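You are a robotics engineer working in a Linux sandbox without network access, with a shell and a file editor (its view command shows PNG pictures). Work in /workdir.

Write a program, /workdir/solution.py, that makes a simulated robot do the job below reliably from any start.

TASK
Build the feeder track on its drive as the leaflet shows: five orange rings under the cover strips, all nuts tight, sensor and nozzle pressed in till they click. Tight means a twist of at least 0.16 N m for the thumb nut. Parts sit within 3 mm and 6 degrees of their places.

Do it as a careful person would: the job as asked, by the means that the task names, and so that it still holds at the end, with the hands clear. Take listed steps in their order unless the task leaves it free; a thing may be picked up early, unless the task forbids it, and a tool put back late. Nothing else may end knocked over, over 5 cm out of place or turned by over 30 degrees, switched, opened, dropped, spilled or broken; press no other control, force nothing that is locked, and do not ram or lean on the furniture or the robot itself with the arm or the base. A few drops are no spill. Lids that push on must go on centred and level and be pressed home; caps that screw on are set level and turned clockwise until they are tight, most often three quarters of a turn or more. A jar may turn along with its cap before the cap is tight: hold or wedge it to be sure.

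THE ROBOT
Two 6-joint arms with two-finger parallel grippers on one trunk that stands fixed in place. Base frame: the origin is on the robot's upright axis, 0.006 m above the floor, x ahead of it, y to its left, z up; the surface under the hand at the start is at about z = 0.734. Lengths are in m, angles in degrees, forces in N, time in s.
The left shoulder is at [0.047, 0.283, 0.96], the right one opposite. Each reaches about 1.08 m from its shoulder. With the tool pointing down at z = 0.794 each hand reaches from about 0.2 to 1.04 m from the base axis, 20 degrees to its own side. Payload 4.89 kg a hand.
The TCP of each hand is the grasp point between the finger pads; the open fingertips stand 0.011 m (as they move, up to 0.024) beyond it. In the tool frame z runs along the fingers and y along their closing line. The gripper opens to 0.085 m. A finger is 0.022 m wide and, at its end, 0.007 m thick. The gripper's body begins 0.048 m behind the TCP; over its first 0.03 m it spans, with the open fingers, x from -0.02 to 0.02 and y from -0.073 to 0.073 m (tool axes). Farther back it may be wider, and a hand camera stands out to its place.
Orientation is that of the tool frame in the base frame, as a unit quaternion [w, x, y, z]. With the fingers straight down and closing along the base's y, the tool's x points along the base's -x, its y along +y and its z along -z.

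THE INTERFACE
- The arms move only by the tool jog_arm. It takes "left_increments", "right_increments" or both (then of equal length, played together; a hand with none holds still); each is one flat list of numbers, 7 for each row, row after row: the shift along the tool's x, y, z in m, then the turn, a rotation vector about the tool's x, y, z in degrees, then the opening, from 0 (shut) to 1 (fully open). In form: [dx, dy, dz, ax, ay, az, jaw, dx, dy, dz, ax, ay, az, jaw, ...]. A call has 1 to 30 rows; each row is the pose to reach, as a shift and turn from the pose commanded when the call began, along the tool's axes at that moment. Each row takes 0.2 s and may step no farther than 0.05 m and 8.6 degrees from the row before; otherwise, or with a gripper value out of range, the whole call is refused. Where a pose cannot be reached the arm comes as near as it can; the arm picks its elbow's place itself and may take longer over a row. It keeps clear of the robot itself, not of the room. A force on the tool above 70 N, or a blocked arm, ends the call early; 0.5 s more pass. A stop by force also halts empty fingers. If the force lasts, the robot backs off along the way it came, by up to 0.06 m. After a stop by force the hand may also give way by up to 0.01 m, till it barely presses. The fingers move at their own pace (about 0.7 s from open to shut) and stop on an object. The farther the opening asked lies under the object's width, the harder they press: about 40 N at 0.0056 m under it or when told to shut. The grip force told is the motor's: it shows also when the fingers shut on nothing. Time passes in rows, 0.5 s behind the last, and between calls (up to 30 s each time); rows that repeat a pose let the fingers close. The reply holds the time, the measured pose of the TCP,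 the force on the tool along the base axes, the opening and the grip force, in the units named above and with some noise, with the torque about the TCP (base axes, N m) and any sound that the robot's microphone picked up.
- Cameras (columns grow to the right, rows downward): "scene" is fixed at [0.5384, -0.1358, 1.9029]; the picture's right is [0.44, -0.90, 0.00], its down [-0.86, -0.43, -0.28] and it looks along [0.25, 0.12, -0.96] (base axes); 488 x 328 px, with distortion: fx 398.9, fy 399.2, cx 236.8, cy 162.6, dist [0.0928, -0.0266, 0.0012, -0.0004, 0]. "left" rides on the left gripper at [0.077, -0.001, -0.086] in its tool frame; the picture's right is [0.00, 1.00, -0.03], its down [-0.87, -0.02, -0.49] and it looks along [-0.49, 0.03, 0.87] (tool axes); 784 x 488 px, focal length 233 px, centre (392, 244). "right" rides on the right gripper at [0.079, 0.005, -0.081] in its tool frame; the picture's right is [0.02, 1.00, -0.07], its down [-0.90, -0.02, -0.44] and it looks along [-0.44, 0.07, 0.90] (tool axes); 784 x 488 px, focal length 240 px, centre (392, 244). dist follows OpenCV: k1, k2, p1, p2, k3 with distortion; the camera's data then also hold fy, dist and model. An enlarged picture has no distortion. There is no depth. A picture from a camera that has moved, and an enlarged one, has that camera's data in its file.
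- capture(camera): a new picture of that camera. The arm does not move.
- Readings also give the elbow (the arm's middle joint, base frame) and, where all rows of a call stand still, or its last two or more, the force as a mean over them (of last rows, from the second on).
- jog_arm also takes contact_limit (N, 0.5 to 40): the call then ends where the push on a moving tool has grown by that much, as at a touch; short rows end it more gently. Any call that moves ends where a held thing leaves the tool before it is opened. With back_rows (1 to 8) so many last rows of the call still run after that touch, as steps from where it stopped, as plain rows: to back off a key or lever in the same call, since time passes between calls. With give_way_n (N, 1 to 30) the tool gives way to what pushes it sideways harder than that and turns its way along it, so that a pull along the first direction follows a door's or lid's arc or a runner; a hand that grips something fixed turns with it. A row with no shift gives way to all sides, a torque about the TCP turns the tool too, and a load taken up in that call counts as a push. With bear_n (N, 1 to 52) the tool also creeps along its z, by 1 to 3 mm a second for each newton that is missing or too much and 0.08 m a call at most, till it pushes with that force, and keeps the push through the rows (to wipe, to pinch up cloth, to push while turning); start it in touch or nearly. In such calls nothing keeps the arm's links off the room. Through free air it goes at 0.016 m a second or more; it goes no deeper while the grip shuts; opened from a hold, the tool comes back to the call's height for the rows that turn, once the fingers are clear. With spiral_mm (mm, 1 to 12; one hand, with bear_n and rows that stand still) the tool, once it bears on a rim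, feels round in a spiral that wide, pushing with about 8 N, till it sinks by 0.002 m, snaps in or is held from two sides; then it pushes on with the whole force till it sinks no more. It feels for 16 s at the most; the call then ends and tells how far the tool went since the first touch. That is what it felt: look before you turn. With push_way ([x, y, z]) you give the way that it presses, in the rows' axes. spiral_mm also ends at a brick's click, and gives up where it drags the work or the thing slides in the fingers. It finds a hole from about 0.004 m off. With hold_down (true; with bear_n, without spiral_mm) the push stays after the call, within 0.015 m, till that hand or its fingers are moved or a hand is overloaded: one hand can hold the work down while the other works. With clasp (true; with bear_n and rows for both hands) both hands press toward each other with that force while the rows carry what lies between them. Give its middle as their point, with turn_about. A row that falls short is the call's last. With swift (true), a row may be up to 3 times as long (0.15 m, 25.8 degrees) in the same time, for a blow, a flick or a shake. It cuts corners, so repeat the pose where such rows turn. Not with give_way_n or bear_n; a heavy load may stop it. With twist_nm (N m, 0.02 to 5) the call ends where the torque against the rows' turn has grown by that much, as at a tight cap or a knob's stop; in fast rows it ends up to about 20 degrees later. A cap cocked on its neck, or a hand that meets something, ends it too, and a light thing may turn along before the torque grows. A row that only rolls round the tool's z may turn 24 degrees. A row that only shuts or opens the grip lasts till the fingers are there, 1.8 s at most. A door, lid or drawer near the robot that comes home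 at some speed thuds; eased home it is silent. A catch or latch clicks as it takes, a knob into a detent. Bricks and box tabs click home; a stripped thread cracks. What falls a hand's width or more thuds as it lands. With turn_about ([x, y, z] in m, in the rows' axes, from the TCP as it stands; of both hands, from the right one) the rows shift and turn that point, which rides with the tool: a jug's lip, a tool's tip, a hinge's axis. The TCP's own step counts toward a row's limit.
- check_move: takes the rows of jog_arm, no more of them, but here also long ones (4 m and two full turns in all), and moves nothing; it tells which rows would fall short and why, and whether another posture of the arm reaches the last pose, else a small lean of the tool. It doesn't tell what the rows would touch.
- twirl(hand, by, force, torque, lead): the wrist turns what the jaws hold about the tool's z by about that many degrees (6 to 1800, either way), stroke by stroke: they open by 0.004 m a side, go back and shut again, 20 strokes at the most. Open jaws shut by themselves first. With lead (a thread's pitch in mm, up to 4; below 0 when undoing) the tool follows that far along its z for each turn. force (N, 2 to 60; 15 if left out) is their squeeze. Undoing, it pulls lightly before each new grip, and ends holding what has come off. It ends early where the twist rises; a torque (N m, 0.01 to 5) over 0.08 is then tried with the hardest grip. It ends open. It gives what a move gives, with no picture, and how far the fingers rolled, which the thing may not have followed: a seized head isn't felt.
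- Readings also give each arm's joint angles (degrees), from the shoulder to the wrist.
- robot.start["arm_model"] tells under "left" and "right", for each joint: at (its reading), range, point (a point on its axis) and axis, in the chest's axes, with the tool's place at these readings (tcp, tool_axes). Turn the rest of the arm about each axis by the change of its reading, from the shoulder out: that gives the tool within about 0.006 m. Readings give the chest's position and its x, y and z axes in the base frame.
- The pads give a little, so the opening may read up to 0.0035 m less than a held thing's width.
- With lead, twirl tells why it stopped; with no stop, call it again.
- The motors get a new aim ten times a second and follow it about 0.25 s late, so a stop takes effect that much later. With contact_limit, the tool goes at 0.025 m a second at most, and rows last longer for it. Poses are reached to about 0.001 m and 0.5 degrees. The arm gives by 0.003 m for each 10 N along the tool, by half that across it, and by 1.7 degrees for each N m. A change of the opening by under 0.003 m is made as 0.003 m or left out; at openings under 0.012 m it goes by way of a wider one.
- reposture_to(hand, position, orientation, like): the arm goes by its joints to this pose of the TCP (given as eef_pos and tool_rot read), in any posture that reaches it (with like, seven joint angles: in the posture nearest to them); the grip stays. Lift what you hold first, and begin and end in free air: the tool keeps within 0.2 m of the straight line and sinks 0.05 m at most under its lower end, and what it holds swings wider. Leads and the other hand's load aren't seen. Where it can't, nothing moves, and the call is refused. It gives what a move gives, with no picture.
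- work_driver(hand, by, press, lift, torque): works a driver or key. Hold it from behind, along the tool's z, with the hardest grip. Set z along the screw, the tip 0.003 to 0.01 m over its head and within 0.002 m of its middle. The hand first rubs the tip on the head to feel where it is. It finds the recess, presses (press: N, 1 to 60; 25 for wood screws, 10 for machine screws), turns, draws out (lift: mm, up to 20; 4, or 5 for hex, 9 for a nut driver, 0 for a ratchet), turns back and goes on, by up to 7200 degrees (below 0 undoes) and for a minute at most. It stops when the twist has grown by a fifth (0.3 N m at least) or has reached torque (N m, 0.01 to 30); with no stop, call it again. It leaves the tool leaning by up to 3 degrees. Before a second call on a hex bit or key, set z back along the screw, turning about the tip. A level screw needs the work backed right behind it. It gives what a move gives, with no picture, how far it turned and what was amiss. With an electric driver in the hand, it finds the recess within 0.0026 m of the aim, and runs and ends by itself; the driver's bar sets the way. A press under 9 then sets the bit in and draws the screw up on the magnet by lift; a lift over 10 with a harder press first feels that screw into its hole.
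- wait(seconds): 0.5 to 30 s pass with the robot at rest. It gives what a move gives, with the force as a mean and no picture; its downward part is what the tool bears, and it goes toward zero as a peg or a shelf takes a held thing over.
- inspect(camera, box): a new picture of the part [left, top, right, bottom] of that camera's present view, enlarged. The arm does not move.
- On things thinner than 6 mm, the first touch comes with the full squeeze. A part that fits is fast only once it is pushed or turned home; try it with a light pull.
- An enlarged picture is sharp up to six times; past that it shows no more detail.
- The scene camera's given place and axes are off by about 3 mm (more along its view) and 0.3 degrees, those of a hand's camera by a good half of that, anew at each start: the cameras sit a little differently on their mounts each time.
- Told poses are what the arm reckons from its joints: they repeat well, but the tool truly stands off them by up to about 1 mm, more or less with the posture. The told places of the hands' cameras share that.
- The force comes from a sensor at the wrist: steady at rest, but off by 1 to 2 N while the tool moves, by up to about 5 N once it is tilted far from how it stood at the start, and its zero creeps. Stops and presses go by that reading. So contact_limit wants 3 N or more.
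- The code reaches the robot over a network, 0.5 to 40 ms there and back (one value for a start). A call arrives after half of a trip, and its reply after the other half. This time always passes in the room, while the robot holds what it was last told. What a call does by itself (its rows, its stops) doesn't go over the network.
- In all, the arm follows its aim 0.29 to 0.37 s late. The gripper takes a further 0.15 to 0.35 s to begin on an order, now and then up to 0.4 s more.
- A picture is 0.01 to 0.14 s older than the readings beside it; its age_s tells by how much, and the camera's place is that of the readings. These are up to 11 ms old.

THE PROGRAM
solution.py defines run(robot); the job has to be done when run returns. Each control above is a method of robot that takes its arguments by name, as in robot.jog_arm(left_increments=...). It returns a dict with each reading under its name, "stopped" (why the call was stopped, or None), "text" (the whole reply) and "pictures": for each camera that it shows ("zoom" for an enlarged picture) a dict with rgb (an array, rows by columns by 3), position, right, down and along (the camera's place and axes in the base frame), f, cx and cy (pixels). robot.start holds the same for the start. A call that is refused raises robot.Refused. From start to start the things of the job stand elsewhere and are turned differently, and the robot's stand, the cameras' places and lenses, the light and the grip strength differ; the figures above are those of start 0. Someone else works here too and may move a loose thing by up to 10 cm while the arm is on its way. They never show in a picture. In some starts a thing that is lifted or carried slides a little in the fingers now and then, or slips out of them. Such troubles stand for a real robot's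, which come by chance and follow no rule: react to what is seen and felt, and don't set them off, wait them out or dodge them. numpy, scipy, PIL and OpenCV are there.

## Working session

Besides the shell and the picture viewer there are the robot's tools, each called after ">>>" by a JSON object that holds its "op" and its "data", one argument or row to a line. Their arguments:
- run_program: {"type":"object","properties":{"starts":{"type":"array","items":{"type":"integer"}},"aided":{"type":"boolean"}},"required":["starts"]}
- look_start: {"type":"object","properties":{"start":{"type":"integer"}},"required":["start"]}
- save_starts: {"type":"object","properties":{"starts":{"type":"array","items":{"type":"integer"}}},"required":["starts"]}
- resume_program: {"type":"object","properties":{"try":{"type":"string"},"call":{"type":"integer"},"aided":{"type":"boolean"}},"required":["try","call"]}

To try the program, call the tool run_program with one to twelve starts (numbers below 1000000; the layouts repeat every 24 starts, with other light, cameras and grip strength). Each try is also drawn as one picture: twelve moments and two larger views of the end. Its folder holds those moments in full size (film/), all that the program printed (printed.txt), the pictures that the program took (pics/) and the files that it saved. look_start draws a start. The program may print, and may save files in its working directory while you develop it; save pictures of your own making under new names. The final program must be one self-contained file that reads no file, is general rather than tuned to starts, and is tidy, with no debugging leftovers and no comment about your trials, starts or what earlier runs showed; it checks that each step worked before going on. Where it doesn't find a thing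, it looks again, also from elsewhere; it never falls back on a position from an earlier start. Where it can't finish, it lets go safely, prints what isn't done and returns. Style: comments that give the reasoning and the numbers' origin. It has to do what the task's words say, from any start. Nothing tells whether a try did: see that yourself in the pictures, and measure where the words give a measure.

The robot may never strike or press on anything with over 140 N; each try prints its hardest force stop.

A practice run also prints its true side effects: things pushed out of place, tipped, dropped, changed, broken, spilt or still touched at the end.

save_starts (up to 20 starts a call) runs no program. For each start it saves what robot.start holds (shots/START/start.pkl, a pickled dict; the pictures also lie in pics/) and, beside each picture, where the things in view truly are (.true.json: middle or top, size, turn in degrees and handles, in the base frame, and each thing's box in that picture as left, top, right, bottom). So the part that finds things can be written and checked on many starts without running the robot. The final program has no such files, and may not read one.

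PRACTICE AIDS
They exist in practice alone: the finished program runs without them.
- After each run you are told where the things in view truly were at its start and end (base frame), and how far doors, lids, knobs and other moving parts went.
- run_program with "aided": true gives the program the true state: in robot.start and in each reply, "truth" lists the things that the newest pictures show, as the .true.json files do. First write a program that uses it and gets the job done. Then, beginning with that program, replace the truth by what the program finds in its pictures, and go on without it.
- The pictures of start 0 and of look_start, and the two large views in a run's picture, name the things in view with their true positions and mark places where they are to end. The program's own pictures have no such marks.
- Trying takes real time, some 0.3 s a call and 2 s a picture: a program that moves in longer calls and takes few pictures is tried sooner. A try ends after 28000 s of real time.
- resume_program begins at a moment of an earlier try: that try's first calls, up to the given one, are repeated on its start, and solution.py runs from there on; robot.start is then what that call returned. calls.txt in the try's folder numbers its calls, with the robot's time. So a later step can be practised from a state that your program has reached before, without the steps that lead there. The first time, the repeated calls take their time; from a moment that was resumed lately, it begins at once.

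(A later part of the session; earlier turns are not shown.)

```bash
cd /workdir && cat src/85_builder.py
```

```text
# ----------------------------------------------------------------------------------------------
# Building
# ----------------------------------------------------------------------------------------------

TIGHT = 0.16        # N m, as the task asks
SAFE_TWIST = 0.35   # the shut pads slip on a nut at about 0.27 N m; a stronger grip stops here


def misfit(part, seat):
    """How far a part is beside and above its seat, and by how many degrees it is turned from it."""
    x, y, z = part.middle - apply(seat, part.shape.middle)
    if KINDS[part.kind].period:
        return np.hypot(x, y), z, min(apart(part.T, T)[1] for T in twins(part.kind, seat))
    return np.hypot(x, y), z, angle(part.T[:3, 2], Z)


class Builder(Handler):
    def measure_drive(self):
        hand, views = self.hand_near(self.drive.middle), []
        for x, y in ((-0.5, 0.7), (-0.5, -0.2), (0.5, -0.2), (0.5, 0.7)):
            self.look(hand, self.drive.T[:3, 3], 0.2, self.drive.T[:3, :3] @ [x, y, -1])
            views.append(hand.view(self.drive.corners, 0.005))
        self.drive = resized(self.drive, views, (3,) + CLOSE_REACHES, (3, 3, 4, 0.01, 0.01, 1), 2)
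        self.table = self.drive.corners[:, 2].min()
        # The labels on the top plate's side, a red STOP and a blue AIR, tell its ends apart.
        labels = np.mgrid[-78:79:2, -27:28:54, -9:-1:2].reshape(3, -1).T
        labels, vote = labels[abs(labels[:, 0]) > 52] * self.scale * MM, 0
        for view in views:
            facing = labels[labels[:, 1] * (apply(inverse(self.drive.T), view.eye)[1] - labels[:, 1]) > 0]
            if len(facing):
                pixels = view.project(apply(self.drive.T, facing))[None]
                vote += view.read(view.shade("red") - view.shade("blue"), pixels)[0] @ np.sign(facing[:, 0])
        log("labels", vote)  #DEV
        if vote < 0:
            self.drive.T = self.drive.T @ turn(Z, 180)
        self.loose = [thing.at(raised(thing.T, self.table - thing.T[2, 3])) if "rack" in thing.kind
                      else Thing(thing.kind, self.scale, thing.T) for thing in self.loose]
        dev_pic("drive", views[:2], [(self.drive.shape, self.drive.T)])  #DEV
        log("drive", self.scale, mmd(self.drive.T), self.table)  #DEV

    def grip_later(self, part, T):
        """A grip, or None, for a part in this pose when the track stands and the other parts are gone."""
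        later = copy.copy(self)
        later.built = [Thing("whole track", self.scale, np.eye(4))]
        later.loose = [thing for thing in self.loose if thing.kind not in PINCHES]
        return Planner(later, part, T).any_grip()

    def bring_out_next(self):
        """Works on a part that lies where the track would shut it in; tells what was done."""
        for part in list(self.loose):
            x, y, _ = abs(apply(inverse(self.drive.T), part.middle))
            if part.kind in PINCHES and x < 0.2 and y < 0.2 and not part.troubles and not self.grip_later(part, part.T):
                log("bring out", part.kind, x, y)  #DEV
                if self.move_aside(part, self.examine(part), [Thing("whole track", 1.5, self.drive.T)]):
                    return "set down"
                part.troubles += 1      # unless the shove works, it is left for its own step
                self.shove(part, lambda scene, T: scene.grip_later(part, T))
                part.troubles -= 1
                return "shoved"
        return "done"

    def track_shape(self):
        """The drive with all that has been built on it."""
        shapes = [(self.drive.shape, np.eye(4))] + [(part.shape, part.T) for part in self.built]
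        return Shape([solid.moved(T) for shape, T in shapes for solid in shape.solids],
                     [hole.moved(T) for shape, T in shapes for hole in shape.holes])

    def track_pose(self, views):
        """The drive's pose as it shows in these views, with the errors of their arm and posture."""
        return fit(self.track_shape(), self.drive.T, views, CLOSE_REACHES, (1, 1, 0.6, 0.01, 0.01, 0.2))

    def sight_seat(self, step, hand, goal, hover):
        """Looks at the seat from both sides, in the very posture that is to reach it: that takes
        the arm's own errors out. Gives the change to the drive's pose."""
        aside = unit(hover[:3, 1] * [1, 1, 0]) * (hand.opening / 2 + 0.024)
        seat = apply(goal, hand.load.shape.corners * ([0.55, 1, 1] if hand.load.shape.is_long else 1))
        entry = np.c_[seat[:, :2], np.full(len(seat), self.drive.T[2, 3] + step.entry * MM)]
        # The camera of a steeply leant hand would see the seat edge-on.
        hover = raised(hover, max(entry[0, 2] + 0.065 - apply(hover, hand.mount[:3, 3])[2], 0))
        views = []
        for side in sorted((-1, 1), key=lambda side: side * aside @ (hover - hand.pose)[:3, 3]):
            self.travel(hand, self.clear_of_track(hand, shift(side * aside) @ hover))
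            views.append(hand.view(np.vstack([seat, entry]), 0.008))
            views[-1].hidden |= View.grown(views[-1].silhouette(hand.carried.outlines), 10)
        T = self.track_pose(views)
        log("track", edge_score(self.track_shape(), T, views, 0.5), mmd(inverse(self.drive.T) @ T))  #DEV
        dev_pic("guide", views, [(self.track_shape(), T)])  #DEV
        change = T @ inverse(self.drive.T)
        seen = [part.at(T @ part.T) for part in self.built]
        for block in [part for part in seen if part.kind == step.guide]:    # it has play in its socket
            others = [part for part in seen if part is not block]
            found = fit(block.shape, block.T, views, CLOSE_REACHES, (1, 1, 0.3, 0.01, 0.01, 3), blockers=others)
            log("block", edge_score(block.shape, found, views, 0.5, others), mmd(inverse(block.T) @ found))  #DEV
            change = shift((found - block.T)[:3, 3]) @ change
        return change

    def clear_of_track(self, hand, T, gap=0.009):
        relief = self.relief(0.012)
        for _ in range(2):
            T = hand.within_reach(raised(T, max(gap - relief.headroom(hand.skin(T)), 0)))
        return T

    def poses_over(self, point, hand, lean, room, *openings):
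        """The longest run of poses, 6 degrees apart and clockwise, with the fingertips at the point."""
        outward = hand.outward(point)
        middle = attitude(leaning(outward, lean), heading(outward)) @ shift(0, 0, -fingertip(openings[0]))
        poses = [shift(point) @ turn(Z, -degrees) @ middle for degrees in range(-162, 163, 6)]
        runs = itertools.groupby(poses, lambda T: room.fits(hand, T, *openings) and hand.reaches(raised(T, 0.012)))
        return max((list(run) for fits, run in runs if fits), key=len, default=[])

    def tighten(self, nut, seat):
        """Runs a nut down its stud and tightens it, stroke by stroke.

        Where no arm reaches the stud upright, the leaning hand swings round it."""
        width, room = nut.shape.size[0], Room(self, nut)
        options = [(self.poses_over(apply(seat, Z * (4.5 + 0.1 * lean) * MM), hand, lean, room, width, open_for(width)), hand, lean)
                   for lean in (0, 8, 14, 20, 28) for hand in self.hands]
        stroke, hand, lean = max(options, key=lambda o: min(len(o[0]), 40) - 0.3 * o[2] + 5 * (o[1] in self.busy))
        log("stroke", len(stroke) * 6, hand.side, lean)  #DEV
        if len(stroke) < 5:
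            raise Trouble("no hand can turn the nut")
        rows = stroke if lean else stroke[::3]      # a plain roll may go three times as fast
        back = [raised(T, 1.2 * MM) for T in rows[::-1]]    # so each stroke bears down with 3 N
        hand.jaw = open_for(width)
        self.travel(hand, hand.within_reach(raised(back[-1], 0.035)))
        hand.home_in(hand.within_reach(raised(back[-1], 0.024)))
        if hand.approach(back[-1]) > 2 * MM:
            raise Trouble("the fingers do not get round the nut")
        slow = [about(seat[:3, 3], turn(Z, -degrees)) @ rows[0] for degrees in range(0, min(6 * len(stroke) - 6, 56), 2)]

        def rest_of(poses):
            n = np.argmin([apart(T, hand.aim)[1] for T in poses])
            return [between(hand.aim, poses[n], 0.5), *poses[n:], poses[-1]]

        # Six turns bring it down onto the strip. There the pads slip before the thread can suffer.
        is_down = is_tight = False
        for _ in range(int(11 * 60 / len(stroke)) + 2):
            free = hand.moment[2]
            hand.grip(0)
            if abs(hand.opening - width) > 2 * MM:
                raise Trouble("the nut is not on its stud")
            if is_down:     # a slow stroke makes it as tight as the grip allows, and proves the twist on its way
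                hand.play(slow, twist_nm=max(1.15 * TIGHT - (hand.moment[2] - free), 0.05))
                is_down, is_tight = False, "torque" in (hand.reply["stopped"] or "")
                log("  proof", is_tight, apart(hand.pose, rows[0])[1], hand.moment[2] - free)  #DEV
                hand.play(rest_of(slow), twist_nm=SAFE_TWIST + TIGHT)
                log("  after", hand.moment[2] - free, hand.reply["stopped"])  #DEV
            else:
                hand.play(rows, twist_nm=SAFE_TWIST)
                is_down = abs(hand.moment[2] - free) > TIGHT / 2
                log("  stroke", abs(hand.moment[2] - free), hand.force, hand.reply["stopped"])  #DEV
            hand.grip(open_for(width))
            if is_tight:
                hand.let_go()
                return
            hand.play(rest_of(back))
        raise Trouble("the nut does not get tight")

    def ease_along(self, ring, seat):
        """Draws a ring along the channel by its hole, as no finger fits in beside it.

        Slanted by 20 degrees, the 14 mm edge of the shut fingertips dips 4 mm into the hole.
        It is clear of the ring 4.7 mm ahead of its middle, and meets it 7.5 mm ahead."""
        way, room = seat[:3, 0] * np.sign(seat[:3, 0] @ (seat - ring.T)[:3, 3]), Room(self, ring)
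        for lean, yaw, hand in itertools.product(range(0, 31, 3), (0, 180), self.hands):
            R = swing(-Z, leaning(hand.outward(ring.middle), lean)) @ attitude(leaning(-way, 20), heading(way) + yaw)
            edge = min(apply(R, [(x * MM, 0, fingertip(0)) for x in (-11, 11)]), key=lambda point: point[2])
            start, end = (shift([*T[:2, 3], seat[2, 3] + (3 + 0.05 * lean) * MM] + ahead * MM * way - edge) @ R
                          for T, ahead in ((ring.T, 4.7), (seat, 7.5)))
            if room.fits(hand, start, 0) and room.fits(hand, end, 0):
                break
        else:
            raise Trouble("no hand can get at the ring")
        hand.jaw = 0
        self.travel(hand, hand.within_reach(raised(start, 0.02)))
        hand.home_in(hand.within_reach(raised(start, 0.008)))
        hand.approach(start)
        log("dipped", (hand.pose - start)[:3, 3] * 1000, lean)  #DEV
        hand.approach(raised(end, max(hand.pose[2, 3] - start[2, 3], 0)))
        log("eased", hand.force, hand.reply["stopped"])  #DEV
        hand.move(shift(-2 * MM * way) @ hand.aim)
        hand.let_go()
        ring.T = seat

    def press_home(self, part):
        """Presses on a part's top with the shut fingers, ever harder, until it clicks."""
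        top, room = apply(part.T, Z * part.shape.high[2]), Room(self, part)
        hands = sorted(self.hands, key=lambda hand: hand not in self.busy)
        for lean, hand in itertools.product(range(0, 31, 2), hands):
            poses = self.poses_over(top, hand, lean, room, 0)
            if poses:
                break
        else:
            raise Trouble("no hand can press on the part")
        touch = poses[len(poses) // 2]
        hand.jaw = 0
        self.travel(hand, hand.within_reach(raised(touch, 0.015)))
        hand.home_in(hand.within_reach(raised(touch, 0.005)))
        hand.approach(raised(touch, -0.012))
        log("touch", (hand.pose - touch)[:3, 3] * 1000)  #DEV
        for push in (12, 20, 28, 36, 44, 52):       # such fits take 5 to 45 N
            hand.bear_down(push, [hand.aim] * 6)
            log("press", push, (hand.pose - touch)[:3, 3] * 1000, hand.force)  #DEV
            if self.has_clicked():
                break
        hand.move(hand.within_reach(raised(hand.aim, GIVE * push + 0.01)))
        hand.take_bearings()
        if not self.has_clicked():
            raise Trouble("the part does not click in")

    def has_clicked(self):
        return any("snap" in sound or "click" in sound for hand in self.hands for sound in hand.sounds)

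    def mount(self, step, hand, goal, lift):
        """Lowers the load into its seat; where it comes to stand on the rim, it feels round for the way in."""
        def hover():
            return self.clear_of_track(hand, raised(goal @ inverse(hand.load.T), lift + 0.011))

        change = self.sight_seat(step, hand, goal, hover())
        goal, track = change @ goal, Relief(self.table, [part.at(change @ part.T) for part in self.assembly()], 0)
        # Once its guides hold it, a part drops the rest of the way or is screwed or pressed down.
        guided = lift - 3 * MM if step.kind == "nut" or step.guide else np.clip(lift - 5 * MM, 3 * MM, 7 * MM)
        for other in self.hands:
            other.sounds.clear()
        for attempt in range(3):
            self.travel(hand, hover())
            self.measure_load(hand, refine=attempt == 0)
            tool = goal @ inverse(hand.load.T)
            if (not Posture(hand.side, tool).feasible(-3 * MM)
                    or track.headroom(apply(tool, np.vstack(hand_skin(round(hand.opening / MM))))) < -2 * MM):
                raise Trouble("the part has slid too far in the fingers")
            over = self.clear_of_track(hand, raised(tool, lift + 0.004), 0.004)
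            hand.home_in(over)
            if step.kind == "ring":
                above = self.enter_channel(hand, tool)
            else:
                hand.approach(raised(tool, lift + MM))
                above = hand.set_down(tool[2, 3])
                if guided <= above < lift + 4 * MM:
                    hand.bear_down(10, [hand.aim] * 2, spiral_mm=4)
                    above = hand.pose[2, 3] - tool[2, 3]
                    log("  spiral", hand.reply["stopped"])  #DEV
            log("lowered", above / MM, np.round((hand.pose - tool)[:2, 3] * 1000, 2), hand.force)  #DEV
            if above < guided:
                self.loose.append(hand.let_go().at(raised(goal, above) if step.kind == "nut" or step.guide else goal))
                return
            hand.move(hand.within_reach(raised(hand.aim, over[2, 3] - hand.pose[2, 3] + 0.003)), stride=0.005)
        self.failures += [tool] * 3
        raise Trouble("the part does not go down into its seat")

    def enter_channel(self, hand, tool):
        """Lowers a ring onto the rails and rubs it across them, so that it slips in between."""
        hand.approach(raised(tool, -4 * MM))
        above = hand.pose[2, 3] - tool[2, 3]
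        if above > -2 * MM:
            low, across = raised(tool, above - 1.2 * MM), self.drive.T[:3, 1] * MM
            hand.play([shift(y * across) @ low for y in (0, 0, 2.2, 2.2, 0, -2.2, -2.2, 0, 0)])
            log("  rubbed", above / MM, np.round(self.drive.T[:3, :3].T @ (hand.pose - tool)[:3, 3] / MM, 1), hand.force)  #DEV
        return above

    def choose(self, kind, seat):
        """The part to go on with: one that is on the track already, or else the nearest willing one."""
        def parts():
            return [thing for thing in self.loose if thing.kind == kind]

        if not parts():
            self.look_for(kind, self.drive.middle)
        if not parts():
            raise Trouble("the part is nowhere to be seen")
        return min(parts(), key=lambda part: (part.middle[2] < self.table + 0.06, part.troubles,
                                              np.linalg.norm(part.middle - seat[:3, 3])))

    def advance(self, step, place, stopovers_made):
        """Looks at the step's part and does what comes next for it; tells what that was."""
        part = self.choose(step.kind, self.drive.T @ place)
        lift = (step.entry - step.place[2]) * self.scale * MM
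        views = self.examine(part)
        part.troubles += 1
        if part.middle[2] > self.drive.T[2, 3]:
            seat = self.track_pose(views) @ place
            aside, above, degrees = misfit(part, seat)
            log("misfit", aside / MM, above / MM, degrees)  #DEV
            if (step.kind == "nut" or step.guide) and not part.is_fast:
                if aside < 3 * MM and above < lift - 2 * MM and degrees < 12:
                    self.tighten(part, seat) if step.kind == "nut" else self.press_home(part)
                    part.T, part.is_fast = seat, True
                    return "fastened"
            elif step.kind == "ring" and aside > 1.8 * MM and abs(above) < 2 * MM and degrees < 5:
                self.ease_along(part, seat)
                return "eased along"
            elif np.hypot(aside, above) < 2.5 * MM and degrees < 5:     # the task allows 3 mm and 6 degrees
                self.loose.remove(part)
                return "done"
            elif part.is_fast:
                part.is_fast = False
                raise Trouble("the part is fast but not in its place")

        seat = self.drive.T @ place
        if step.kind == "ring":     # no finger fits between the rails: it is let go as it enters them
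            seat, lift = raised(seat, lift - 0.8 * MM), 0
        plan, is_direct = Planner(self, part, part.T).plan(seat, lift + 2 * MM, stopovers_made)
        if not plan:
            self.shove(part, lambda scene, T: Planner(scene, part, T).plan(seat, lift + 2 * MM, stopovers_made)[0])
            return "shoved"
        log("plan", plan.hand.side, is_direct, plan.cost, angle(plan.take[:3, 2], -Z), angle((plan.goal @ plan.hold.tool)[:3, 2], -Z))  #DEV
        self.take(part, plan, views)
        if not is_direct:
            self.measure_load(plan.hand)
            self.put_down(plan.hand, plan.goal)
            return "set down"
        self.mount(step, plan.hand, plan.goal, lift)
        if step.kind == "ring":
            self.loose[-1].T = self.drive.T @ place
        return "mounted"

    def build(self, step):
        """Works on a step until its part is seen in its place."""
        place = shift(self.scale * MM * np.array(step.place)) @ turn(Z, step.yaw)
        self.persist(step.name, lambda told: self.advance(step, place, told["set down"]))
        self.built.append(Thing(step.kind, self.scale, place))

    def check_rings(self):
        """Goes over the rings again before they are covered: one may have pushed another along."""
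        for step, ring in [(step, part) for step, part in zip(STEPS, self.built) if step.kind == "ring"]:
            self.built.remove(ring)
            self.loose.append(ring.at(self.drive.T @ ring.T))
            self.build(step)


def run(robot):
    job, to_do = Builder(robot), [step.name for step in STEPS]
    try:
        job.survey()
        job.measure_drive()
        job.persist("making room", lambda told: job.bring_out_next())
        for step in STEPS:
            job.build(step)
            if step.kind == "air":
                job.check_rings()
            to_do.remove(step.name)
        print("The feeder track is built.")
    except (Trouble, robot.Refused) as trouble:
        print(f"Given up, as {trouble}. Not done:", ", ".join(to_do))
        job.empty_hands()
    for hand in job.hands:
        try:
            job.park(hand)
        except (Trouble, robot.Refused) as trouble:
            print("Not parked:", trouble)
```

View /workdir/runs/037_start23/film.png

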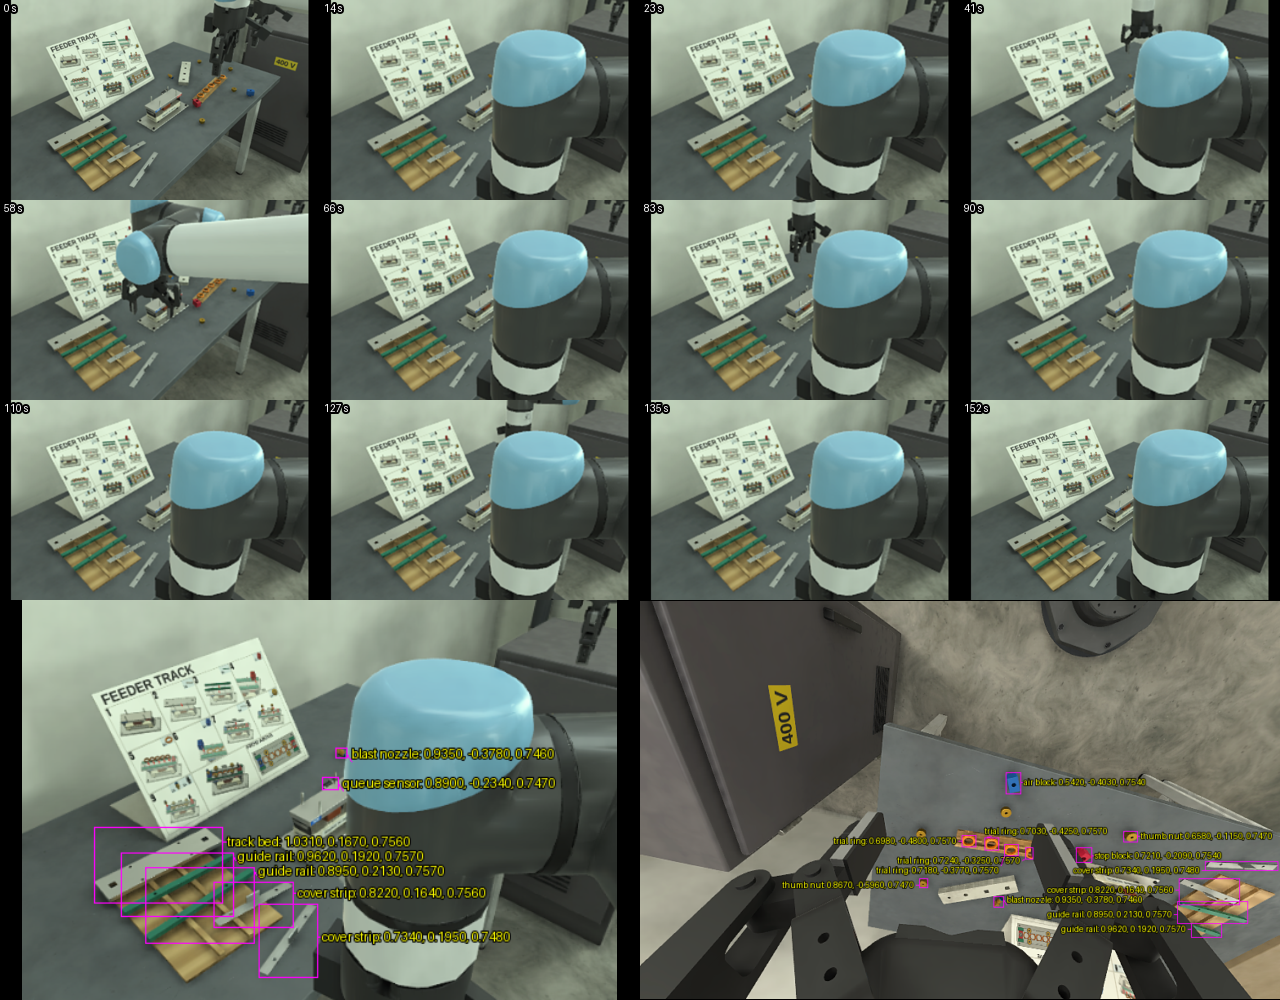

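```bash
cd /workdir && cat dev/devhooks.py dev/t_run.py dev/guard.py dev/lib.py build.sh; ls runs/037_start23/pics | head -80; ls data
```

```text
import os, pickle, time
np.set_printoptions(precision=4, suppress=True, linewidth=200)
_T0 = time.time()
DEV = {"calls": 0, "truth": None, "n": 0}
def _f(x):
    if isinstance(x, (float, np.floating)): return round(float(x), 4)
    if isinstance(x, (list, tuple)): return [_f(y) for y in x]
    return x
def mmd(T): return f"{np.round(T[:3, 3] * 1000, 2)}{np.round(rotation_vector(T), 2)}"
def log(*a):
    a = [_f(x) for x in a]
    with open("log.txt", "a") as f:
        print(f"[{DEV['calls']} {time.time() - _T0:.0f}s]", *a, file=f)
class Spy:
    def __init__(s, r): s.r = r; s.start = r.start; s.Refused = r.Refused
    def __getattr__(s, name):
        def call(**kw):
            DEV["calls"] += 1
            out = getattr(s.r, name)(**kw)
            if out.get("truth") and out.get("pictures"): DEV["truth"] = out["truth"]
            if name != "inspect":
                with open("replies.txt", "a") as f:
                    print(DEV["calls"], name, {k: v for k, v in kw.items() if "increments" not in k}, "|", "; ".join(l for l in out["text"].split("\n") if not any(w in l[:22] for w in ("chest", "elbow", "joint angles", ("right_" if "left_increments" in kw or kw.get("hand") == "left" else "left_")))), file=f)
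            return out
        return call
def dev_survey(scene, ch): dev_chart(scene, ch, [], "")
def dev_chart(scene, ch, more, tag=None):
    tag = f"_{DEV['calls']:04d}" if tag is None else tag
    pickle.dump([(dict(rgb=v.rgb, f=v.f, cx=v.centre[0] + .5, cy=v.centre[1] + .5), v.camera, v.tool, v.hand.side, v.hand.grey) for v in ch.views], open(f"views{tag}.pkl", "wb"))
    im = np.stack([ch.mean(scene.table + 0.01, lambda v: np.ascontiguousarray(v.rgb[..., c])).real for c in range(3)], -1).astype(np.uint8)
    for t in scene.things() + [scene.leaflet] + more:
        for so in t.shape.solids[:3]:
            cv2.polylines(im, [cv2.convexHull(np.int32((apply(t.T, so.corners)[:, :2] - ch.low) / ch.cell + .5))], True, (0, 255, 255) if t in more else (255, 0, 255), 1)
    cv2.polylines(im, [np.int32((apply(scene.table_edge, [[-.7, 0, 0], [.7, 0, 0]])[:, :2] - ch.low) / ch.cell)], False, (0, 255, 0), 1)
    cv2.imwrite(f"map{tag}.png", np.ascontiguousarray(im.transpose(1, 0, 2)[::-1, ::-1, ::-1][40:-40, 60:-60]))
def dev_pic(name, views, items, part=None):
    """items: (shape, T) or functions of the view giving that"""
    ims = []
    for v in views:
        im = v.rgb.copy()
        for n, it in enumerate(items):
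            sh, T = it(v) if callable(it) else it
            for u in edges_in(v, sh, T)[1]:
                cv2.circle(im, (int(u[0] * 16), int(u[1] * 16)), 20, [(255, 0, 255), (0, 255, 0), (0, 255, 255)][n % 3], -1, cv2.LINE_AA, 4)
        ims.append(im)
    cv2.imwrite(f"d{DEV['calls']:04d}_{name}{'_' + part.kind if part else ''}.jpg", np.hstack(ims)[..., ::-1])
_KN = {'track bed': 'bed', 'guide rail': 'rail', 'cover strip': 'strip', 'stop block': 'stop', 'air block': 'air', 'trial ring': 'ring', 'queue sensor': 'sensor', 'blast nozzle': 'nozzle', 'thumb nut': 'nut'}
def dev_err(thing):
    tr = DEV["truth"]
    if not tr: return ""
    tr = tr["things"] if isinstance(tr, dict) else tr
    d = [(thing.middle - np.array(t["centre"]), t) for t in tr if _KN.get(t["name"]) == thing.kind]
    if not d: return "(no truth)"
    e, t = min(d, key=lambda a: np.linalg.norm(a[0]))
    return f"err {np.round(e * 1000, 1)} tilt {t.get('tilt')}" if np.linalg.norm(e) < 0.03 else "(far)"

def dev_save(job):
    n = len(job.built)
    st = dict(n=n, calls=DEV["calls"], flags=[(t.troubles, t.is_fresh, t.is_fast) for t in job.loose], cluttered=np.packbits(job.cluttered[1]), table=job.table, edge=job.table_edge, drive=(job.drive.kind, job.drive.scale, job.drive.T), leaflet=job.leaflet.T, lscale=job.leaflet.scale,
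              loose=[(t.kind, t.scale, t.T) for t in job.loose], built=[(t.kind, t.scale, t.T) for t in job.built],
              hands=[(h.told_mount, h.mount, h.grey, {k: h.lens[k] for k in ("f", "cx", "cy")}, h in job.busy) for h in job.hands])
    pickle.dump(st, open(f"state_{DEV['calls']:04d}.pkl", "wb"))
    log("=== step", n, STEPS[n].name if n < len(STEPS) else "end")
def dev_restore(robot, blob):
    import base64
    st = pickle.loads(base64.b64decode(blob)); job = Builder.__new__(Builder); job.robot = robot; job.hands = []; job.busy = set()
    for side, (told, mount, grey, lens, busy) in zip(("left", "right"), st["hands"]):
        h = Hand.__new__(Hand); h.robot, h.side, h.sounds = robot, side, []; h.note(robot.start); h.aim, h.jaw = h.pose, min(h.opening, FULL_OPENING)
        h.told_mount, h.mount, h.grey, h.load, h.lens = told, mount, grey, None, dict(lens, rgb=np.zeros((488, 784, 3))); job.hands.append(h)
        if busy: job.busy.add(h)
    job.table, job.table_edge, job.drive, job.leaflet = st["table"], st["edge"], Thing(*st["drive"]), Thing("leaflet", st.get("lscale", 1.08), st["leaflet"])
    job.failures = []; job.phantoms = []; DEV["calls"] = st.get("calls", 0); ch = Chart([]); sh = ch.cells.shape[:2]
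    if len(st.get("cluttered", ())) < sh[0] * sh[1] // 8: ch = Chart([], (0.35, -0.95), (1.30, 0.95)); sh = ch.cells.shape[:2]
    job.cluttered = ch, (np.unpackbits(st["cluttered"])[:sh[0] * sh[1]].reshape(sh) > 0 if "cluttered" in st else (apply(inverse(job.table_edge), ch.points(0))[..., 1] < 0.02) | (abs(ch.cells[..., 1]) > 0.5))
    for h in job.hands: h.dropped = None
    job.loose, job.built = [Thing(*a) for a in st["loose"]], [Thing(*a) for a in st["built"]]
    for t, f in zip(job.loose, st.get("flags", [])): t.troubles, t.is_fresh, t.is_fast = f
    return job, st["n"]

_advance = Builder.advance
def _adv(self, *a):
    dev_save(self); return _advance(self, *a)
Builder.advance = _adv
_bring = Builder.bring_out_next
def _brg(self):
    dev_save(self); return _bring(self)
Builder.bring_out_next = _brg

_run = run
def run(robot):
    try: _run(Spy(robot)); log("END")
    except Exception:
        import traceback; log(traceback.format_exc()); print("CRASH")
import os; os.environ["OMP_NUM_THREADS"]=os.environ["OPENBLAS_NUM_THREADS"]="1"
import glob,pickle,json,sys,os,time
for f in sorted(glob.glob('/workdir/src/*.py')): exec(compile(open(f).read(),f,'exec'))
exec(open('/workdir/dev/devhooks.py').read())
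LOG=[]
def log(*a): LOG.append(' '.join(str(_f(x)) for x in a))
from PIL import Image
def campose(p):
    R=np.array([p['right'],p['down'],p['along']]).T; u,_,v=np.linalg.svd(R); return pose(u@v,p['position'])
def toolpose(d,side):
    q=d[side+'_tool_rot']; return pose(Rotation.from_quat([*q[1:],q[0]]).as_matrix(),d[side+'_eef_pos'])
def mosaic(ims,cols,f='/tmp/a.png'):
    h=max(i.shape[0] for i in ims); w=max(i.shape[1] for i in ims)
    M=np.zeros((h*((len(ims)+cols-1)//cols),w*cols,3),np.uint8)
    for k,i in enumerate(ims): M[h*(k//cols):h*(k//cols)+i.shape[0],w*(k%cols):w*(k%cols)+i.shape[1]]=i
    Image.fromarray(M).save(f)
def dots(im,px,col=(255,0,255),r=1):
    for u in px: cv2.circle(im,(int(round(u[0]*16)),int(round(u[1]*16))),int(r*16),col,-1,cv2.LINE_AA,4)
    return im
def truth_of(s):
    seen={}
    for c in ['scene','left','right']:
        for t in json.load(open(f'/workdir/shots/{s}/pics/000_{c}.true.json'))['things']:
            seen[(t['name'],tuple(t['centre']))]=t
    return [seen[k] for k in sorted(seen)]
class FH:
    def __init__(s,side,grey=None): s.side=side; s.grey=grey; s.opening=0.085
def load_views(run):
    H={}
    return [View(p,c,t,H.setdefault(side,FH(side,g))) for p,c,t,side,g in pickle.load(open(f'/workdir/runs/{run}/views.pkl','rb'))]
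def load_state(path):
    import base64
    class R: start=pickle.load(open('/workdir/shots/0/start.pkl','rb'))
    return dev_restore(R,base64.b64encode(open(path,'rb').read()))[0]
KN={'track bed':'bed','guide rail':'rail','cover strip':'strip','stop block':'stop','air block':'air','trial ring':'ring','queue sensor':'sensor','blast nozzle':'nozzle','thumb nut':'nut'}
def true_things(s):
    tr=truth_of(s); S=[t for t in tr if t['name']=='track bed'][0]['size'][0]/0.23; out=[]
    for t in tr:
        k=KN[t['name']]; sh=kit_shape(k,S)
        out.append((k,sh,shift(t['centre'])@turn(Z,t['yaw'])@turn(X,t['tilt'] if t['tilt']>20 else 0)@shift(-sh.middle),t))
    return S,out
def overlay(view,items,centre=None,half=0.14,out=(520,330)):
    """crop round centre, enlarged, with model edges"""
    if centre is None: lo=np.zeros(2); k=out[0]/784
    else:
        c=view.project(np.asarray(centre)); r=half/view.pixel_size(np.asarray(centre)); k=out[0]/(2*r); lo=c-np.array(out)/2/k
    im=cv2.warpAffine(view.rgb,np.array([[k,0,-lo[0]*k],[0,k,-lo[1]*k]]),out,flags=cv2.INTER_CUBIC)
    for n,(sh,T) in enumerate(items):
        dots(im,(edges_in(view,sh,T)[1]-lo)*k,[(255,0,255),(0,255,0),(0,255,255),(255,255,0)][n%4],0.7)
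    return im
def pmap(job,args):
    from multiprocessing import Pool
    cv2.setNumThreads(1)
    with Pool(2) as p:
        for l in p.imap(job,args): yield l
ALL=[s+k for s in range(12) for k in (0,24)]
#!/bin/bash
# ./build.sh [extra dev file] : development build;  ./build.sh final : tidy build
cd /workdir
if [ "$1" = final ]; then cat src/*.py | grep -v '#DEV' > solution.py; else cat src/*.py dev/devhooks.py "$@" > solution.py; fi
python3 -c "exec(compile(open('solution.py').read(),'solution.py','exec'))" && wc -l solution.py
python3 dev/names.py
000_left.json
000_left.png
000_right.json
000_right.png
000_scene.json
000_scene.png
005_zoom.json
005_zoom.png
006_zoom.json
006_zoom.png
007_zoom.json
007_zoom.png
011_zoom.json
011_zoom.png
012_zoom.json
012_zoom.png
013_zoom.json
013_zoom.png
017_zoom.json
017_zoom.png
021_zoom.json
021_zoom.png
024_zoom.json
024_zoom.png
026_zoom.json
026_zoom.png
030_zoom.json
030_zoom.png
033_zoom.json
033_zoom.png
035_zoom.json
035_zoom.png
039_zoom.json
039_zoom.png
042_zoom.json
042_zoom.png
045_zoom.json
045_zoom.png
047_zoom.json
047_zoom.png
051_zoom.json
051_zoom.png
054_zoom.json
054_zoom.png
056_zoom.json
056_zoom.png
060_zoom.json
060_zoom.png
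063_zoom.json
063_zoom.png
066_zoom.json
066_zoom.png
068_zoom.json
068_zoom.png
072_zoom.json
072_zoom.png
state_12.pkl
state_13.pkl
state_14.pkl
state_15.pkl
state_17.pkl
state_18.pkl
state_19.pkl
state_24.pkl
state_25.pkl
state_26.pkl
state_27.pkl
state_28.pkl
state_29.pkl
state_30.pkl
state_31.pkl
state_32.pkl
state_33.pkl
state_34.pkl
state_35.pkl
survey_0.pkl
survey_1.pkl
survey_10.pkl
survey_11.pkl
survey_2.pkl
survey_24.pkl
survey_25.pkl
survey_26.pkl
survey_27.pkl
survey_28.pkl
survey_29.pkl
survey_3.pkl
survey_30.pkl
survey_31.pkl
survey_32.pkl
survey_33.pkl
survey_34.pkl
survey_35.pkl
survey_4.pkl
survey_5.pkl
survey_6.pkl
survey_7.pkl
survey_8.pkl
survey_9.pkl
things_24.pkl
things_25.pkl
things_26.pkl
things_27.pkl
things_28.pkl
things_29.pkl
things_30.pkl
things_31.pkl
things_32.pkl
things_33.pkl
things_34.pkl
things_35.pkl
```

```bash
cd /workdir && cat runs/037_start23/pics/007_zoom.json; echo; cat dev/det.py; ls dev; cat runs/037_start23/calls.txt | head -30
```

```text
{"position": [0.8303, 0.2599, 1.0997], "right": [-0.1926, 0.9811, 0.0183], "down": [0.8824, 0.1651, 0.4406], "along": [0.4293, 0.1011, -0.8974], "f": 432.0, "cx": 420.9, "cy": 454.4, "age_s": 0.043}
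exec(open('/workdir/dev/lib.py').read())
def old_views(s):
    st,out=pickle.load(open(f'/workdir/data/survey_{s}.pkl','rb')); V=[]
    for side in ('left','right'):
        M=inverse(toolpose(st,side))@campose(st['pictures'][side]); h=FH(side)
        Mt=true_mount([o[2] for o in out if o[:2]==('finger',side)],M)
        for n,sd,p in out:
            if sd==side and n=='survey':
                tool=campose(p)@inverse(M); V.append(View(p,tool@Mt,tool,h))
                if h.grey is None: h.grey=np.median(V[-1].rgb[::4,::4],axis=(0,1))
    return V
class Off(Scene):
    def __init__(s,views): s.views=views; s.hands=list({v.hand for v in views}); s.table=.75; s.loose=[]; s.built=[]; s.drive=s.leaflet=None; s.phantoms=[]; s.failures=[]
    def park(s,h): pass
    def overview(s,p,*a): v,s.views=s.views,[]; return v
def job(a):
    LOG.clear(); t0=time.time(); os.makedirs(f'/tmp/det/{a}',exist_ok=True); os.chdir(f'/tmp/det/{a}')
    s=int(a.split('start')[-1]); sc=Off(load_views(a) if 'start' in a else old_views(s)); sc.survey()
    pickle.dump(dict(n=0,cluttered=np.packbits(sc.cluttered[1]),table=sc.table,edge=sc.table_edge,drive=('drive',sc.scale,sc.drive.T),leaflet=sc.leaflet.T,lscale=sc.leaflet.scale,loose=[(t.kind,t.scale,t.T) for t in sc.loose],built=[],hands=pickle.load(open('/workdir/runs/010_start1/state_00.pkl','rb'))['hands']),open(f'/workdir/data/state_{a}.pkl','wb'))
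    bad=[]
    if os.path.exists(f'/workdir/shots/{s}'):
      for t in truth_of(s):
        if t['name'] in KN:
            d=min([(np.linalg.norm(x.middle-t['centre']),angle(x.T[:3,2],Z)) for x in sc.loose if x.kind==KN[t['name']]],default=(9,0))
            if d[0]>0.005 or abs(d[1]-t['tilt'])>15: bad.append(f"{KN[t['name']]}:{d[0]*1000:.0f}mm/{d[1]:.0f}")
    return f'{a} {time.time()-t0:.0f}s '+' '.join(l[6:].replace(' ','').replace('0.','.') for l in LOG if l.startswith('found'))+' BAD '+str(bad)
if __name__=='__main__':
    for l in pmap(job,sys.argv[1:]): print(l,flush=True)
base0.py
behind.py
det.py
devhooks.py
dims.py
draw.py
drops.py
early.py
ed.py
fingers.py
guard.py
hand0.py
lg
lib.py
mem.py
misfits.py
mk.sh
mont.py
mounts.py
names.py
nuts.py
pecks.py
plans.py
rp
t_aim.py
t_dead.py
t_ease.py
t_leaf.py
t_nut.py
t_nut2.py
t_peck.py
t_res.py
t_run.py
t_spiral.py
t_survey.py
why.py
1 3.5 s jog_arm
2 6.0 s jog_arm
3 10.0 s jog_arm
4 10.0 s inspect
5 10.0 s inspect
6 10.4 s inspect
7 14.4 s jog_arm
8 18.3 s jog_arm
9 18.4 s inspect
10 18.4 s inspect
11 18.7 s inspect
12 22.7 s jog_arm
13 26.8 s jog_arm
14 26.8 s inspect
15 31.0 s jog_arm
16 35.1 s jog_arm
17 35.1 s inspect
18 40.8 s jog_arm
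19 40.8 s inspect
20 43.2 s jog_arm
21 43.2 s inspect
22 47.0 s jog_arm
23 51.3 s jog_arm
24 51.3 s inspect
25 58.5 s jog_arm
26 58.5 s inspect
27 61.5 s jog_arm
28 61.5 s inspect
29 65.7 s jog_arm
30 69.4 s jog_arm
```

```bash
cd /workdir && sed -n 1,143p runs/037_start38/log.txt | cut -c1-190 | grep -v "  down\|ARRIVAL"
```

```text
[17 30s] drive at first 0.64 0.9928 [ 0.7971 -0.2072  0.822 ]
[23 40s] drive 0.66 0.9908 [ 0.7978 -0.207   0.8227]
[54 83s] leaflet -0.18 0.16
[54 91s] found bed [1.02]
[54 94s] found rail [0.97, 0.93]
[54 98s] found holder [1.1]
[54 112s] found strip [1.09, 0.99]
[54 123s] found big rack [1.43]
[54 147s] found ring rack [1.03]
[54 151s] found stop [1.08]
[54 157s] found air [1.07]
[54 159s] found ring [0.53, 0.42, 0.4, 0.4, 0.38]
[54 201s] found nut [1.0, 1.0, 0.99, 0.9]
[54 218s] found nozzle [1.06]
[54 225s] found sensor [1.07]
[63 250s] labels 74.7809
[63 250s] drive 0.9914 [ 797.72 -207.16  822.12][  -0.      0.   -100.42] 0.7448
[63 250s] === step 0 bed
[63 260s] bring out nozzle 0.1035 0.0366
[67 267s] examine nozzle [0.8183] [ 0.4 -0.1 -2. ] tilt 93.5 
[69 280s] hover 0.7435 
[72 284s] gripped 0.0004 0.008 0.0078 [ 0.1 -0.2  0.3] [-0.17 -0.02  0.17][ 0.26 -0.05 -0.18]
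[74 288s] load 0.6397 0.6397 [ 0.13 -0.01 -0.02] [ 0.  -0.8  0. ] 
[76 295s] put down 0.0004 [696.   -37.8  754.37][93.  0.  0.]
[78 297s] === step 0 bed
[78 301s] === step 0 bed
[83 311s] examine bed [0.9143] [-0.3  0.8  0.9] tilt 0.3 
[83 312s] plan left True 28.7881 25.0 24.9999
[86 317s] hover 0.7661 
[91 324s] gripped 0.0006 0.0584 0.0585 [-2.7  1.8  3.9] [-0.21 -0.41 -1.5 ][ 0.2   0.21 -0.05]
[96 331s] track 0.4346 [0.32 1.   0.43][ 0.    0.   -0.05]
[98 334s] load 0.7995 0.7995 [-0.08  0.01  0.03] [ 0.1 -0.  -0.2] 
[105 346s] lowered 0.1349 [-0.69 -0.3 ] [0.  1.3 2.3]
[107 348s] === step 0 bed
[112 356s] examine bed [0.8761] [-1.2 -0.1 -0.4] tilt 0.1 
[112 356s] misfit 0.4181 0.0708 0.025
[112 356s] === step 1 rail 1
[116 361s] examine rail [0.9355] [ 0.1  1.6 -2.5] tilt 0.5 
[116 361s] plan right True 0.0938 0.461 0.0004
[118 364s] hover 0.8855 
[121 367s] gripped 0.0004 0.0128 0.0127 [0.  0.3 0.6] [ 0.05  0.09 -0.34][0.19 0.32 0.06]
[126 374s] track 0.5982 [-0.09  0.06  0.19][-0.   -0.   -0.04]
[128 376s] load 0.8353 0.8353 [-0.42  0.09 -0.11] [ 0.1 -0.2 -0.1] 
[131 382s] lowered -0.0463 [ 0.25 -0.25] [-1.  -0.6  5.1]
[133 384s] === step 1 rail 1
[137 388s] examine rail [0.8993] [-0.1 -0.4  0.1] tilt 0.5 
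[137 388s] misfit 0.1684 0.3518 0.5462
[137 388s] === step 2 rail 2
[141 393s] examine rail [0.9427] [0.4 1.  4. ] tilt 0.9 
[141 393s] plan right True 9.4577 3.0 2.9999
[143 396s] hover 0.8835 
[146 399s] gripped 0.0004 0.0128 0.0127 [-0.7 -0.4  0.8] [ 0.12 -0.37 -0.52][ 0.06 -0.24 -0.13]
[148 403s] DROP stopped in row 12 (right hand): the held thing left the tool; the commanded pose is now the measured one [ 0.8461 -0.0342  0.8249]
[148 403s] TROUBLE a part slipped out of the fingers
[158 418s] found rail [0.98]
[158 418s] look_for rail 0.9844 [ 0.8343 -0.0128  0.7586] from [ 0.8461 -0.0342  0.7448] 
[158 418s] === step 2 rail 2
[162 424s] examine rail [0.9248] [ 0.8  1.8 -4.2] tilt 4.8 
[162 424s] plan right True 1.1254 4.82 0.0004
[165 430s] hover 0.8855 
[168 433s] gripped 0.0003 0.0128 0.0127 [-0.4 -0.2 -0.2] [-0.13 -0.31  0.09][-0.13 -0.11 -0.05]
[173 441s] track 0.725 [0.09 0.02 0.51][ 0.   -0.    0.06]
[175 444s] load 0.8358 0.8358 [-0.05 -0.01  0.09] [-0.  -0.1  0. ] 
[178 450s] lowered -0.4351 [0.32 0.11] [-0.3  0.7  4.3]
[180 455s] === step 2 rail 2
[184 459s] examine rail [0.8939] [ 0.3 -0.8 -0.5] tilt 0.6 
[184 459s] misfit 0.7846 0.1027 0.5851
[184 459s] === step 3 stop block
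[188 464s] examine stop [0.9192] [-0.9 -0.2  0.1] tilt 0.2 
[188 465s] plan right True 2.0005 0.0 0.0004
[190 467s] hover 0.8838 
[194 471s] gripped 0.0006 0.0196 0.0196 [-0.3 -0.7 -0.1] [-0.31  0.36  0.33][-0.07 -0.25  0.16]
[199 480s] track 0.8945 [-0.19  0.3   0.18][-0.    0.    0.03]
[201 483s] load 0.8087 0.8087 [-0.14 -0.01  0.22] [-0.   0.4 -0. ] 
[205 495s] lowered 0.0953 [ 0.53 -0.02] [ 0.3 -0.3  0.3]
[207 498s] === step 3 stop block
[211 502s] examine stop [0.9114] [ 0.3 -0.1  0.5] tilt 0.5 
[211 502s] misfit 0.056 -0.0772 0.0875
[211 502s] === step 4 ring 1
[219 511s] found ring [0.77]
[219 511s] found ring []
[219 511s] found ring []
[219 511s] look_for ring 0.765 [ 0.7155 -0.5185  0.7502] from [ 0.7977 -0.2072  0.7448] 
[223 516s] examine ring [0.5175, 0.87] [ 5.9  9.1 13.2] tilt 0.3 
[223 516s] plan right True 2.6003 0.0 0.0004
[225 519s] hover 0.8205 
[230 524s] gripped 0.0005 0.0312 0.0316 [ 0.  -0.4 -0.2] [ 0.04 -0.28 -0.54][-0.08 -0.08  0.31]
[235 533s] track 0.819 [-0.03  0.55  0.07][ 0.   -0.    0.16]
[237 536s] load 0.7585 0.7585 [-0.16 -0.03  0.03] [-0.   0.3  0. ] 
[241 552s]   rubbed -1.7483 [-0.2 -0.4 -1.7] [-1.  -0.9  2.1]
[241 552s] lowered -1.7483 [-0.35  0.3 ] [-1.  -0.9  2.1]
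[243 557s] === step 4 ring 1
[247 562s] examine ring [0.9254] [-0.1  0.3  0.5] tilt 0.5 
[247 562s] misfit 0.1904 0.3536 0.0
[247 562s] === step 5 ring 2
[255 570s] found ring [0.58]
[255 570s] found ring []
[255 571s] found ring [0.61]
[292 614s] found ring [0.49]
[292 615s] found ring []
[292 615s] found ring [0.5]
[292 615s] look_for ring 0.6124 [ 0.7879 -0.2715  0.8412] from [ 0.7977 -0.2072  0.7448] 
[297 624s] examine ring [0.9031] [-2.1 -0.7 -7.3] tilt 0.6 
[297 624s] misfit 33.1301 0.2132 0.0
[297 624s] TROUBLE no hand can get at the ring
[298 625s] === step 5 ring 2
[302 630s] examine ring [0.7434, 0.7431, 0.7437] [-0.  -0.1  0.4] tilt 0.8 
[302 630s] misfit 33.1208 0.3017 0.0
[302 630s] TROUBLE no hand can get at the ring
[303 631s] === step 5 ring 2
[307 635s] examine ring [0.8675] [-0.  -0.1 -0.2] tilt 0.5 
[307 635s] misfit 33.0853 0.2532 0.0
[307 636s] TROUBLE no hand can get at the ring
[308 637s] === step 5 ring 2
[312 642s] examine ring [0.6345, 0.6309, 0.6478] [ 0.2 -0.  -0.2] tilt 0.4 
[312 642s] misfit 33.157 0.2284 0.0
[312 642s] TROUBLE no hand can get at the ring
[313 643s] === step 5 ring 2
[317 647s] examine ring [0.8562] [-0.1  0.1  0.3] tilt 0.8 
[317 648s] misfit 33.1207 0.1672 0.0
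[317 648s] TROUBLE no hand can get at the ring
[318 649s] === step 5 ring 2
[322 653s] examine ring [0.8203] [ 0.  -0.  -0.2] tilt 0.5 
[322 653s] misfit 33.0878 0.2406 0.0
[322 653s] TROUBLE no hand can get at the ring
[323 654s] === step 5 ring 2
[327 658s] examine ring [0.8834] [-0.   0.1  0.1] tilt 0.5 
[327 658s] misfit 33.0922 0.2315 0.0
[327 658s] TROUBLE no hand can get at the ring
[328 659s] === step 5 ring 2
[332 663s] examine ring [0.8297] [-0.1  0.2  0.2] tilt 0.9 
[332 663s] misfit 33.0867 0.2989 0.0
[332 663s] TROUBLE no hand can get at the ring
[335 667s] END
```

View /workdir/runs/037_start38/map.png

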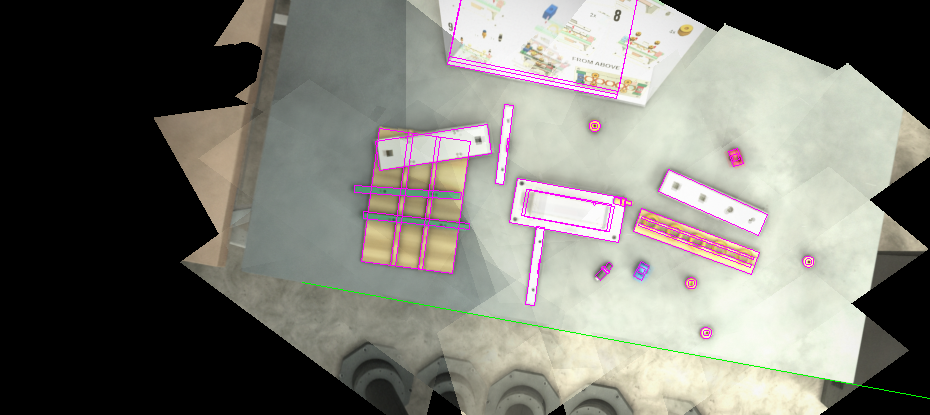

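```bash
cd /workdir && ls runs/037_start38/d0* | head -40; tail -50 runs/037_start22/log.txt | cut -c1-190 | grep -v "  down\|ARRIVAL"
```

```text
runs/037_start38/d0063_drive.jpg
runs/037_start38/d0067_exam_nozzle.jpg
runs/037_start38/d0069_hover_nozzle.jpg
runs/037_start38/d0074_load_nozzle.jpg
runs/037_start38/d0083_exam_bed.jpg
runs/037_start38/d0086_hover_bed.jpg
runs/037_start38/d0096_guide.jpg
runs/037_start38/d0098_load_bed.jpg
runs/037_start38/d0112_exam_bed.jpg
runs/037_start38/d0116_exam_rail.jpg
runs/037_start38/d0118_hover_rail.jpg
runs/037_start38/d0126_guide.jpg
runs/037_start38/d0128_load_rail.jpg
runs/037_start38/d0137_exam_rail.jpg
runs/037_start38/d0141_exam_rail.jpg
runs/037_start38/d0143_hover_rail.jpg
runs/037_start38/d0162_exam_rail.jpg
runs/037_start38/d0165_hover_rail.jpg
runs/037_start38/d0173_guide.jpg
runs/037_start38/d0175_load_rail.jpg
runs/037_start38/d0184_exam_rail.jpg
runs/037_start38/d0188_exam_stop.jpg
runs/037_start38/d0190_hover_stop.jpg
runs/037_start38/d0199_guide.jpg
runs/037_start38/d0201_load_stop.jpg
runs/037_start38/d0211_exam_stop.jpg
runs/037_start38/d0223_exam_ring.jpg
runs/037_start38/d0225_hover_ring.jpg
runs/037_start38/d0235_guide.jpg
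runs/037_start38/d0237_load_ring.jpg
runs/037_start38/d0247_exam_ring.jpg
runs/037_start38/d0297_exam_ring.jpg
runs/037_start38/d0302_exam_ring.jpg
runs/037_start38/d0307_exam_ring.jpg
runs/037_start38/d0312_exam_ring.jpg
runs/037_start38/d0317_exam_ring.jpg
runs/037_start38/d0322_exam_ring.jpg
runs/037_start38/d0327_exam_ring.jpg
runs/037_start38/d0332_exam_ring.jpg
[340 746s] misfit 0.3522 0.191 0.0
[340 746s] === step 9 air block
[344 750s] examine ring [0.9396] [-0.6  0.4  1. ] tilt 0.4 
[344 750s] misfit 0.5365 0.3586 0.0
[344 750s] === step 9 air block
[348 754s] examine ring [0.9366] [-0.4  0.3  1.1] tilt 0.6 
[348 755s] misfit 0.2976 0.488 0.0
[348 755s] === step 9 air block
[352 759s] examine ring [0.9264] [0.3 0.2 1. ] tilt 0.9 
[352 759s] misfit 0.4104 0.4336 0.0
[352 759s] === step 9 air block
[356 764s] examine ring [0.8997] [-0.1 -0.7  1.4] tilt 0.2 
[356 764s] misfit 0.4785 0.5514 0.0
[356 764s] === step 10 cover strip 1
[360 770s] examine strip [0.8505] [ 0.9 -0.6  0.7] tilt 0.3 
[360 770s] plan right True 0.002 0.0 0.0077
[362 772s] hover 0.8713 
[365 775s] gripped 0.0002 0.0028 0.0026 [-0.8  0.   0.9] [ 0.06  0.18 -0.1 ][ 0.22  0.29 -0.16]
[370 785s] track 0.856 [-0.37 -0.56  0.23][ 0.   -0.   -0.25]
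[372 788s] load 0.8309 0.8309 [-0.27  0.01 -0.19] [-0.1 -0.4 -0. ] 
[375 795s] lowered 0.5447 [ 0.71 -0.18] [-1.7 -0.3  3.6]
[377 805s] === step 10 cover strip 1
[381 810s] examine strip [0.8901] [-0.3  0.2  0.2] tilt 1.2 
[381 810s] misfit 0.4477 -0.0701 0.2383
[381 810s] === step 11 cover strip 2
[385 815s] examine strip [0.9067] [-0.4 -0.1  1. ] tilt 0.5 
[385 817s] TROUBLE no hand can get at the part
[386 819s] === step 11 cover strip 2
[390 823s] examine strip [0.8995] [ 0.  -0.   0.2] tilt 0.5 
[390 825s] TROUBLE no hand can get at the part
[391 826s] === step 11 cover strip 2
[395 831s] examine strip [0.8938] [-0.2 -0.1 -0. ] tilt 0.5 
[395 833s] TROUBLE no hand can get at the part
[396 834s] === step 11 cover strip 2
[400 839s] examine strip [0.9021] [0.1 0.1 0.3] tilt 0.4 
[400 841s] TROUBLE no hand can get at the part
[401 842s] === step 11 cover strip 2
[405 847s] examine strip [0.9068] [-0.1  0.1 -0.2] tilt 0.5 
[405 848s] TROUBLE no hand can get at the part
[406 850s] === step 11 cover strip 2
[410 854s] examine strip [0.9066] [ 0.1 -0.1  0.2] tilt 0.5 
[410 856s] TROUBLE no hand can get at the part
[411 858s] === step 11 cover strip 2
[415 862s] examine strip [0.9003] [-0.1  0.1 -0. ] tilt 0.4 
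[415 864s] TROUBLE no hand can get at the part
[416 866s] === step 11 cover strip 2
[420 870s] examine strip [0.9086] [ 0.1  0.  -0.3] tilt 0.6 
[420 872s] TROUBLE no hand can get at the part
[423 877s] END
```

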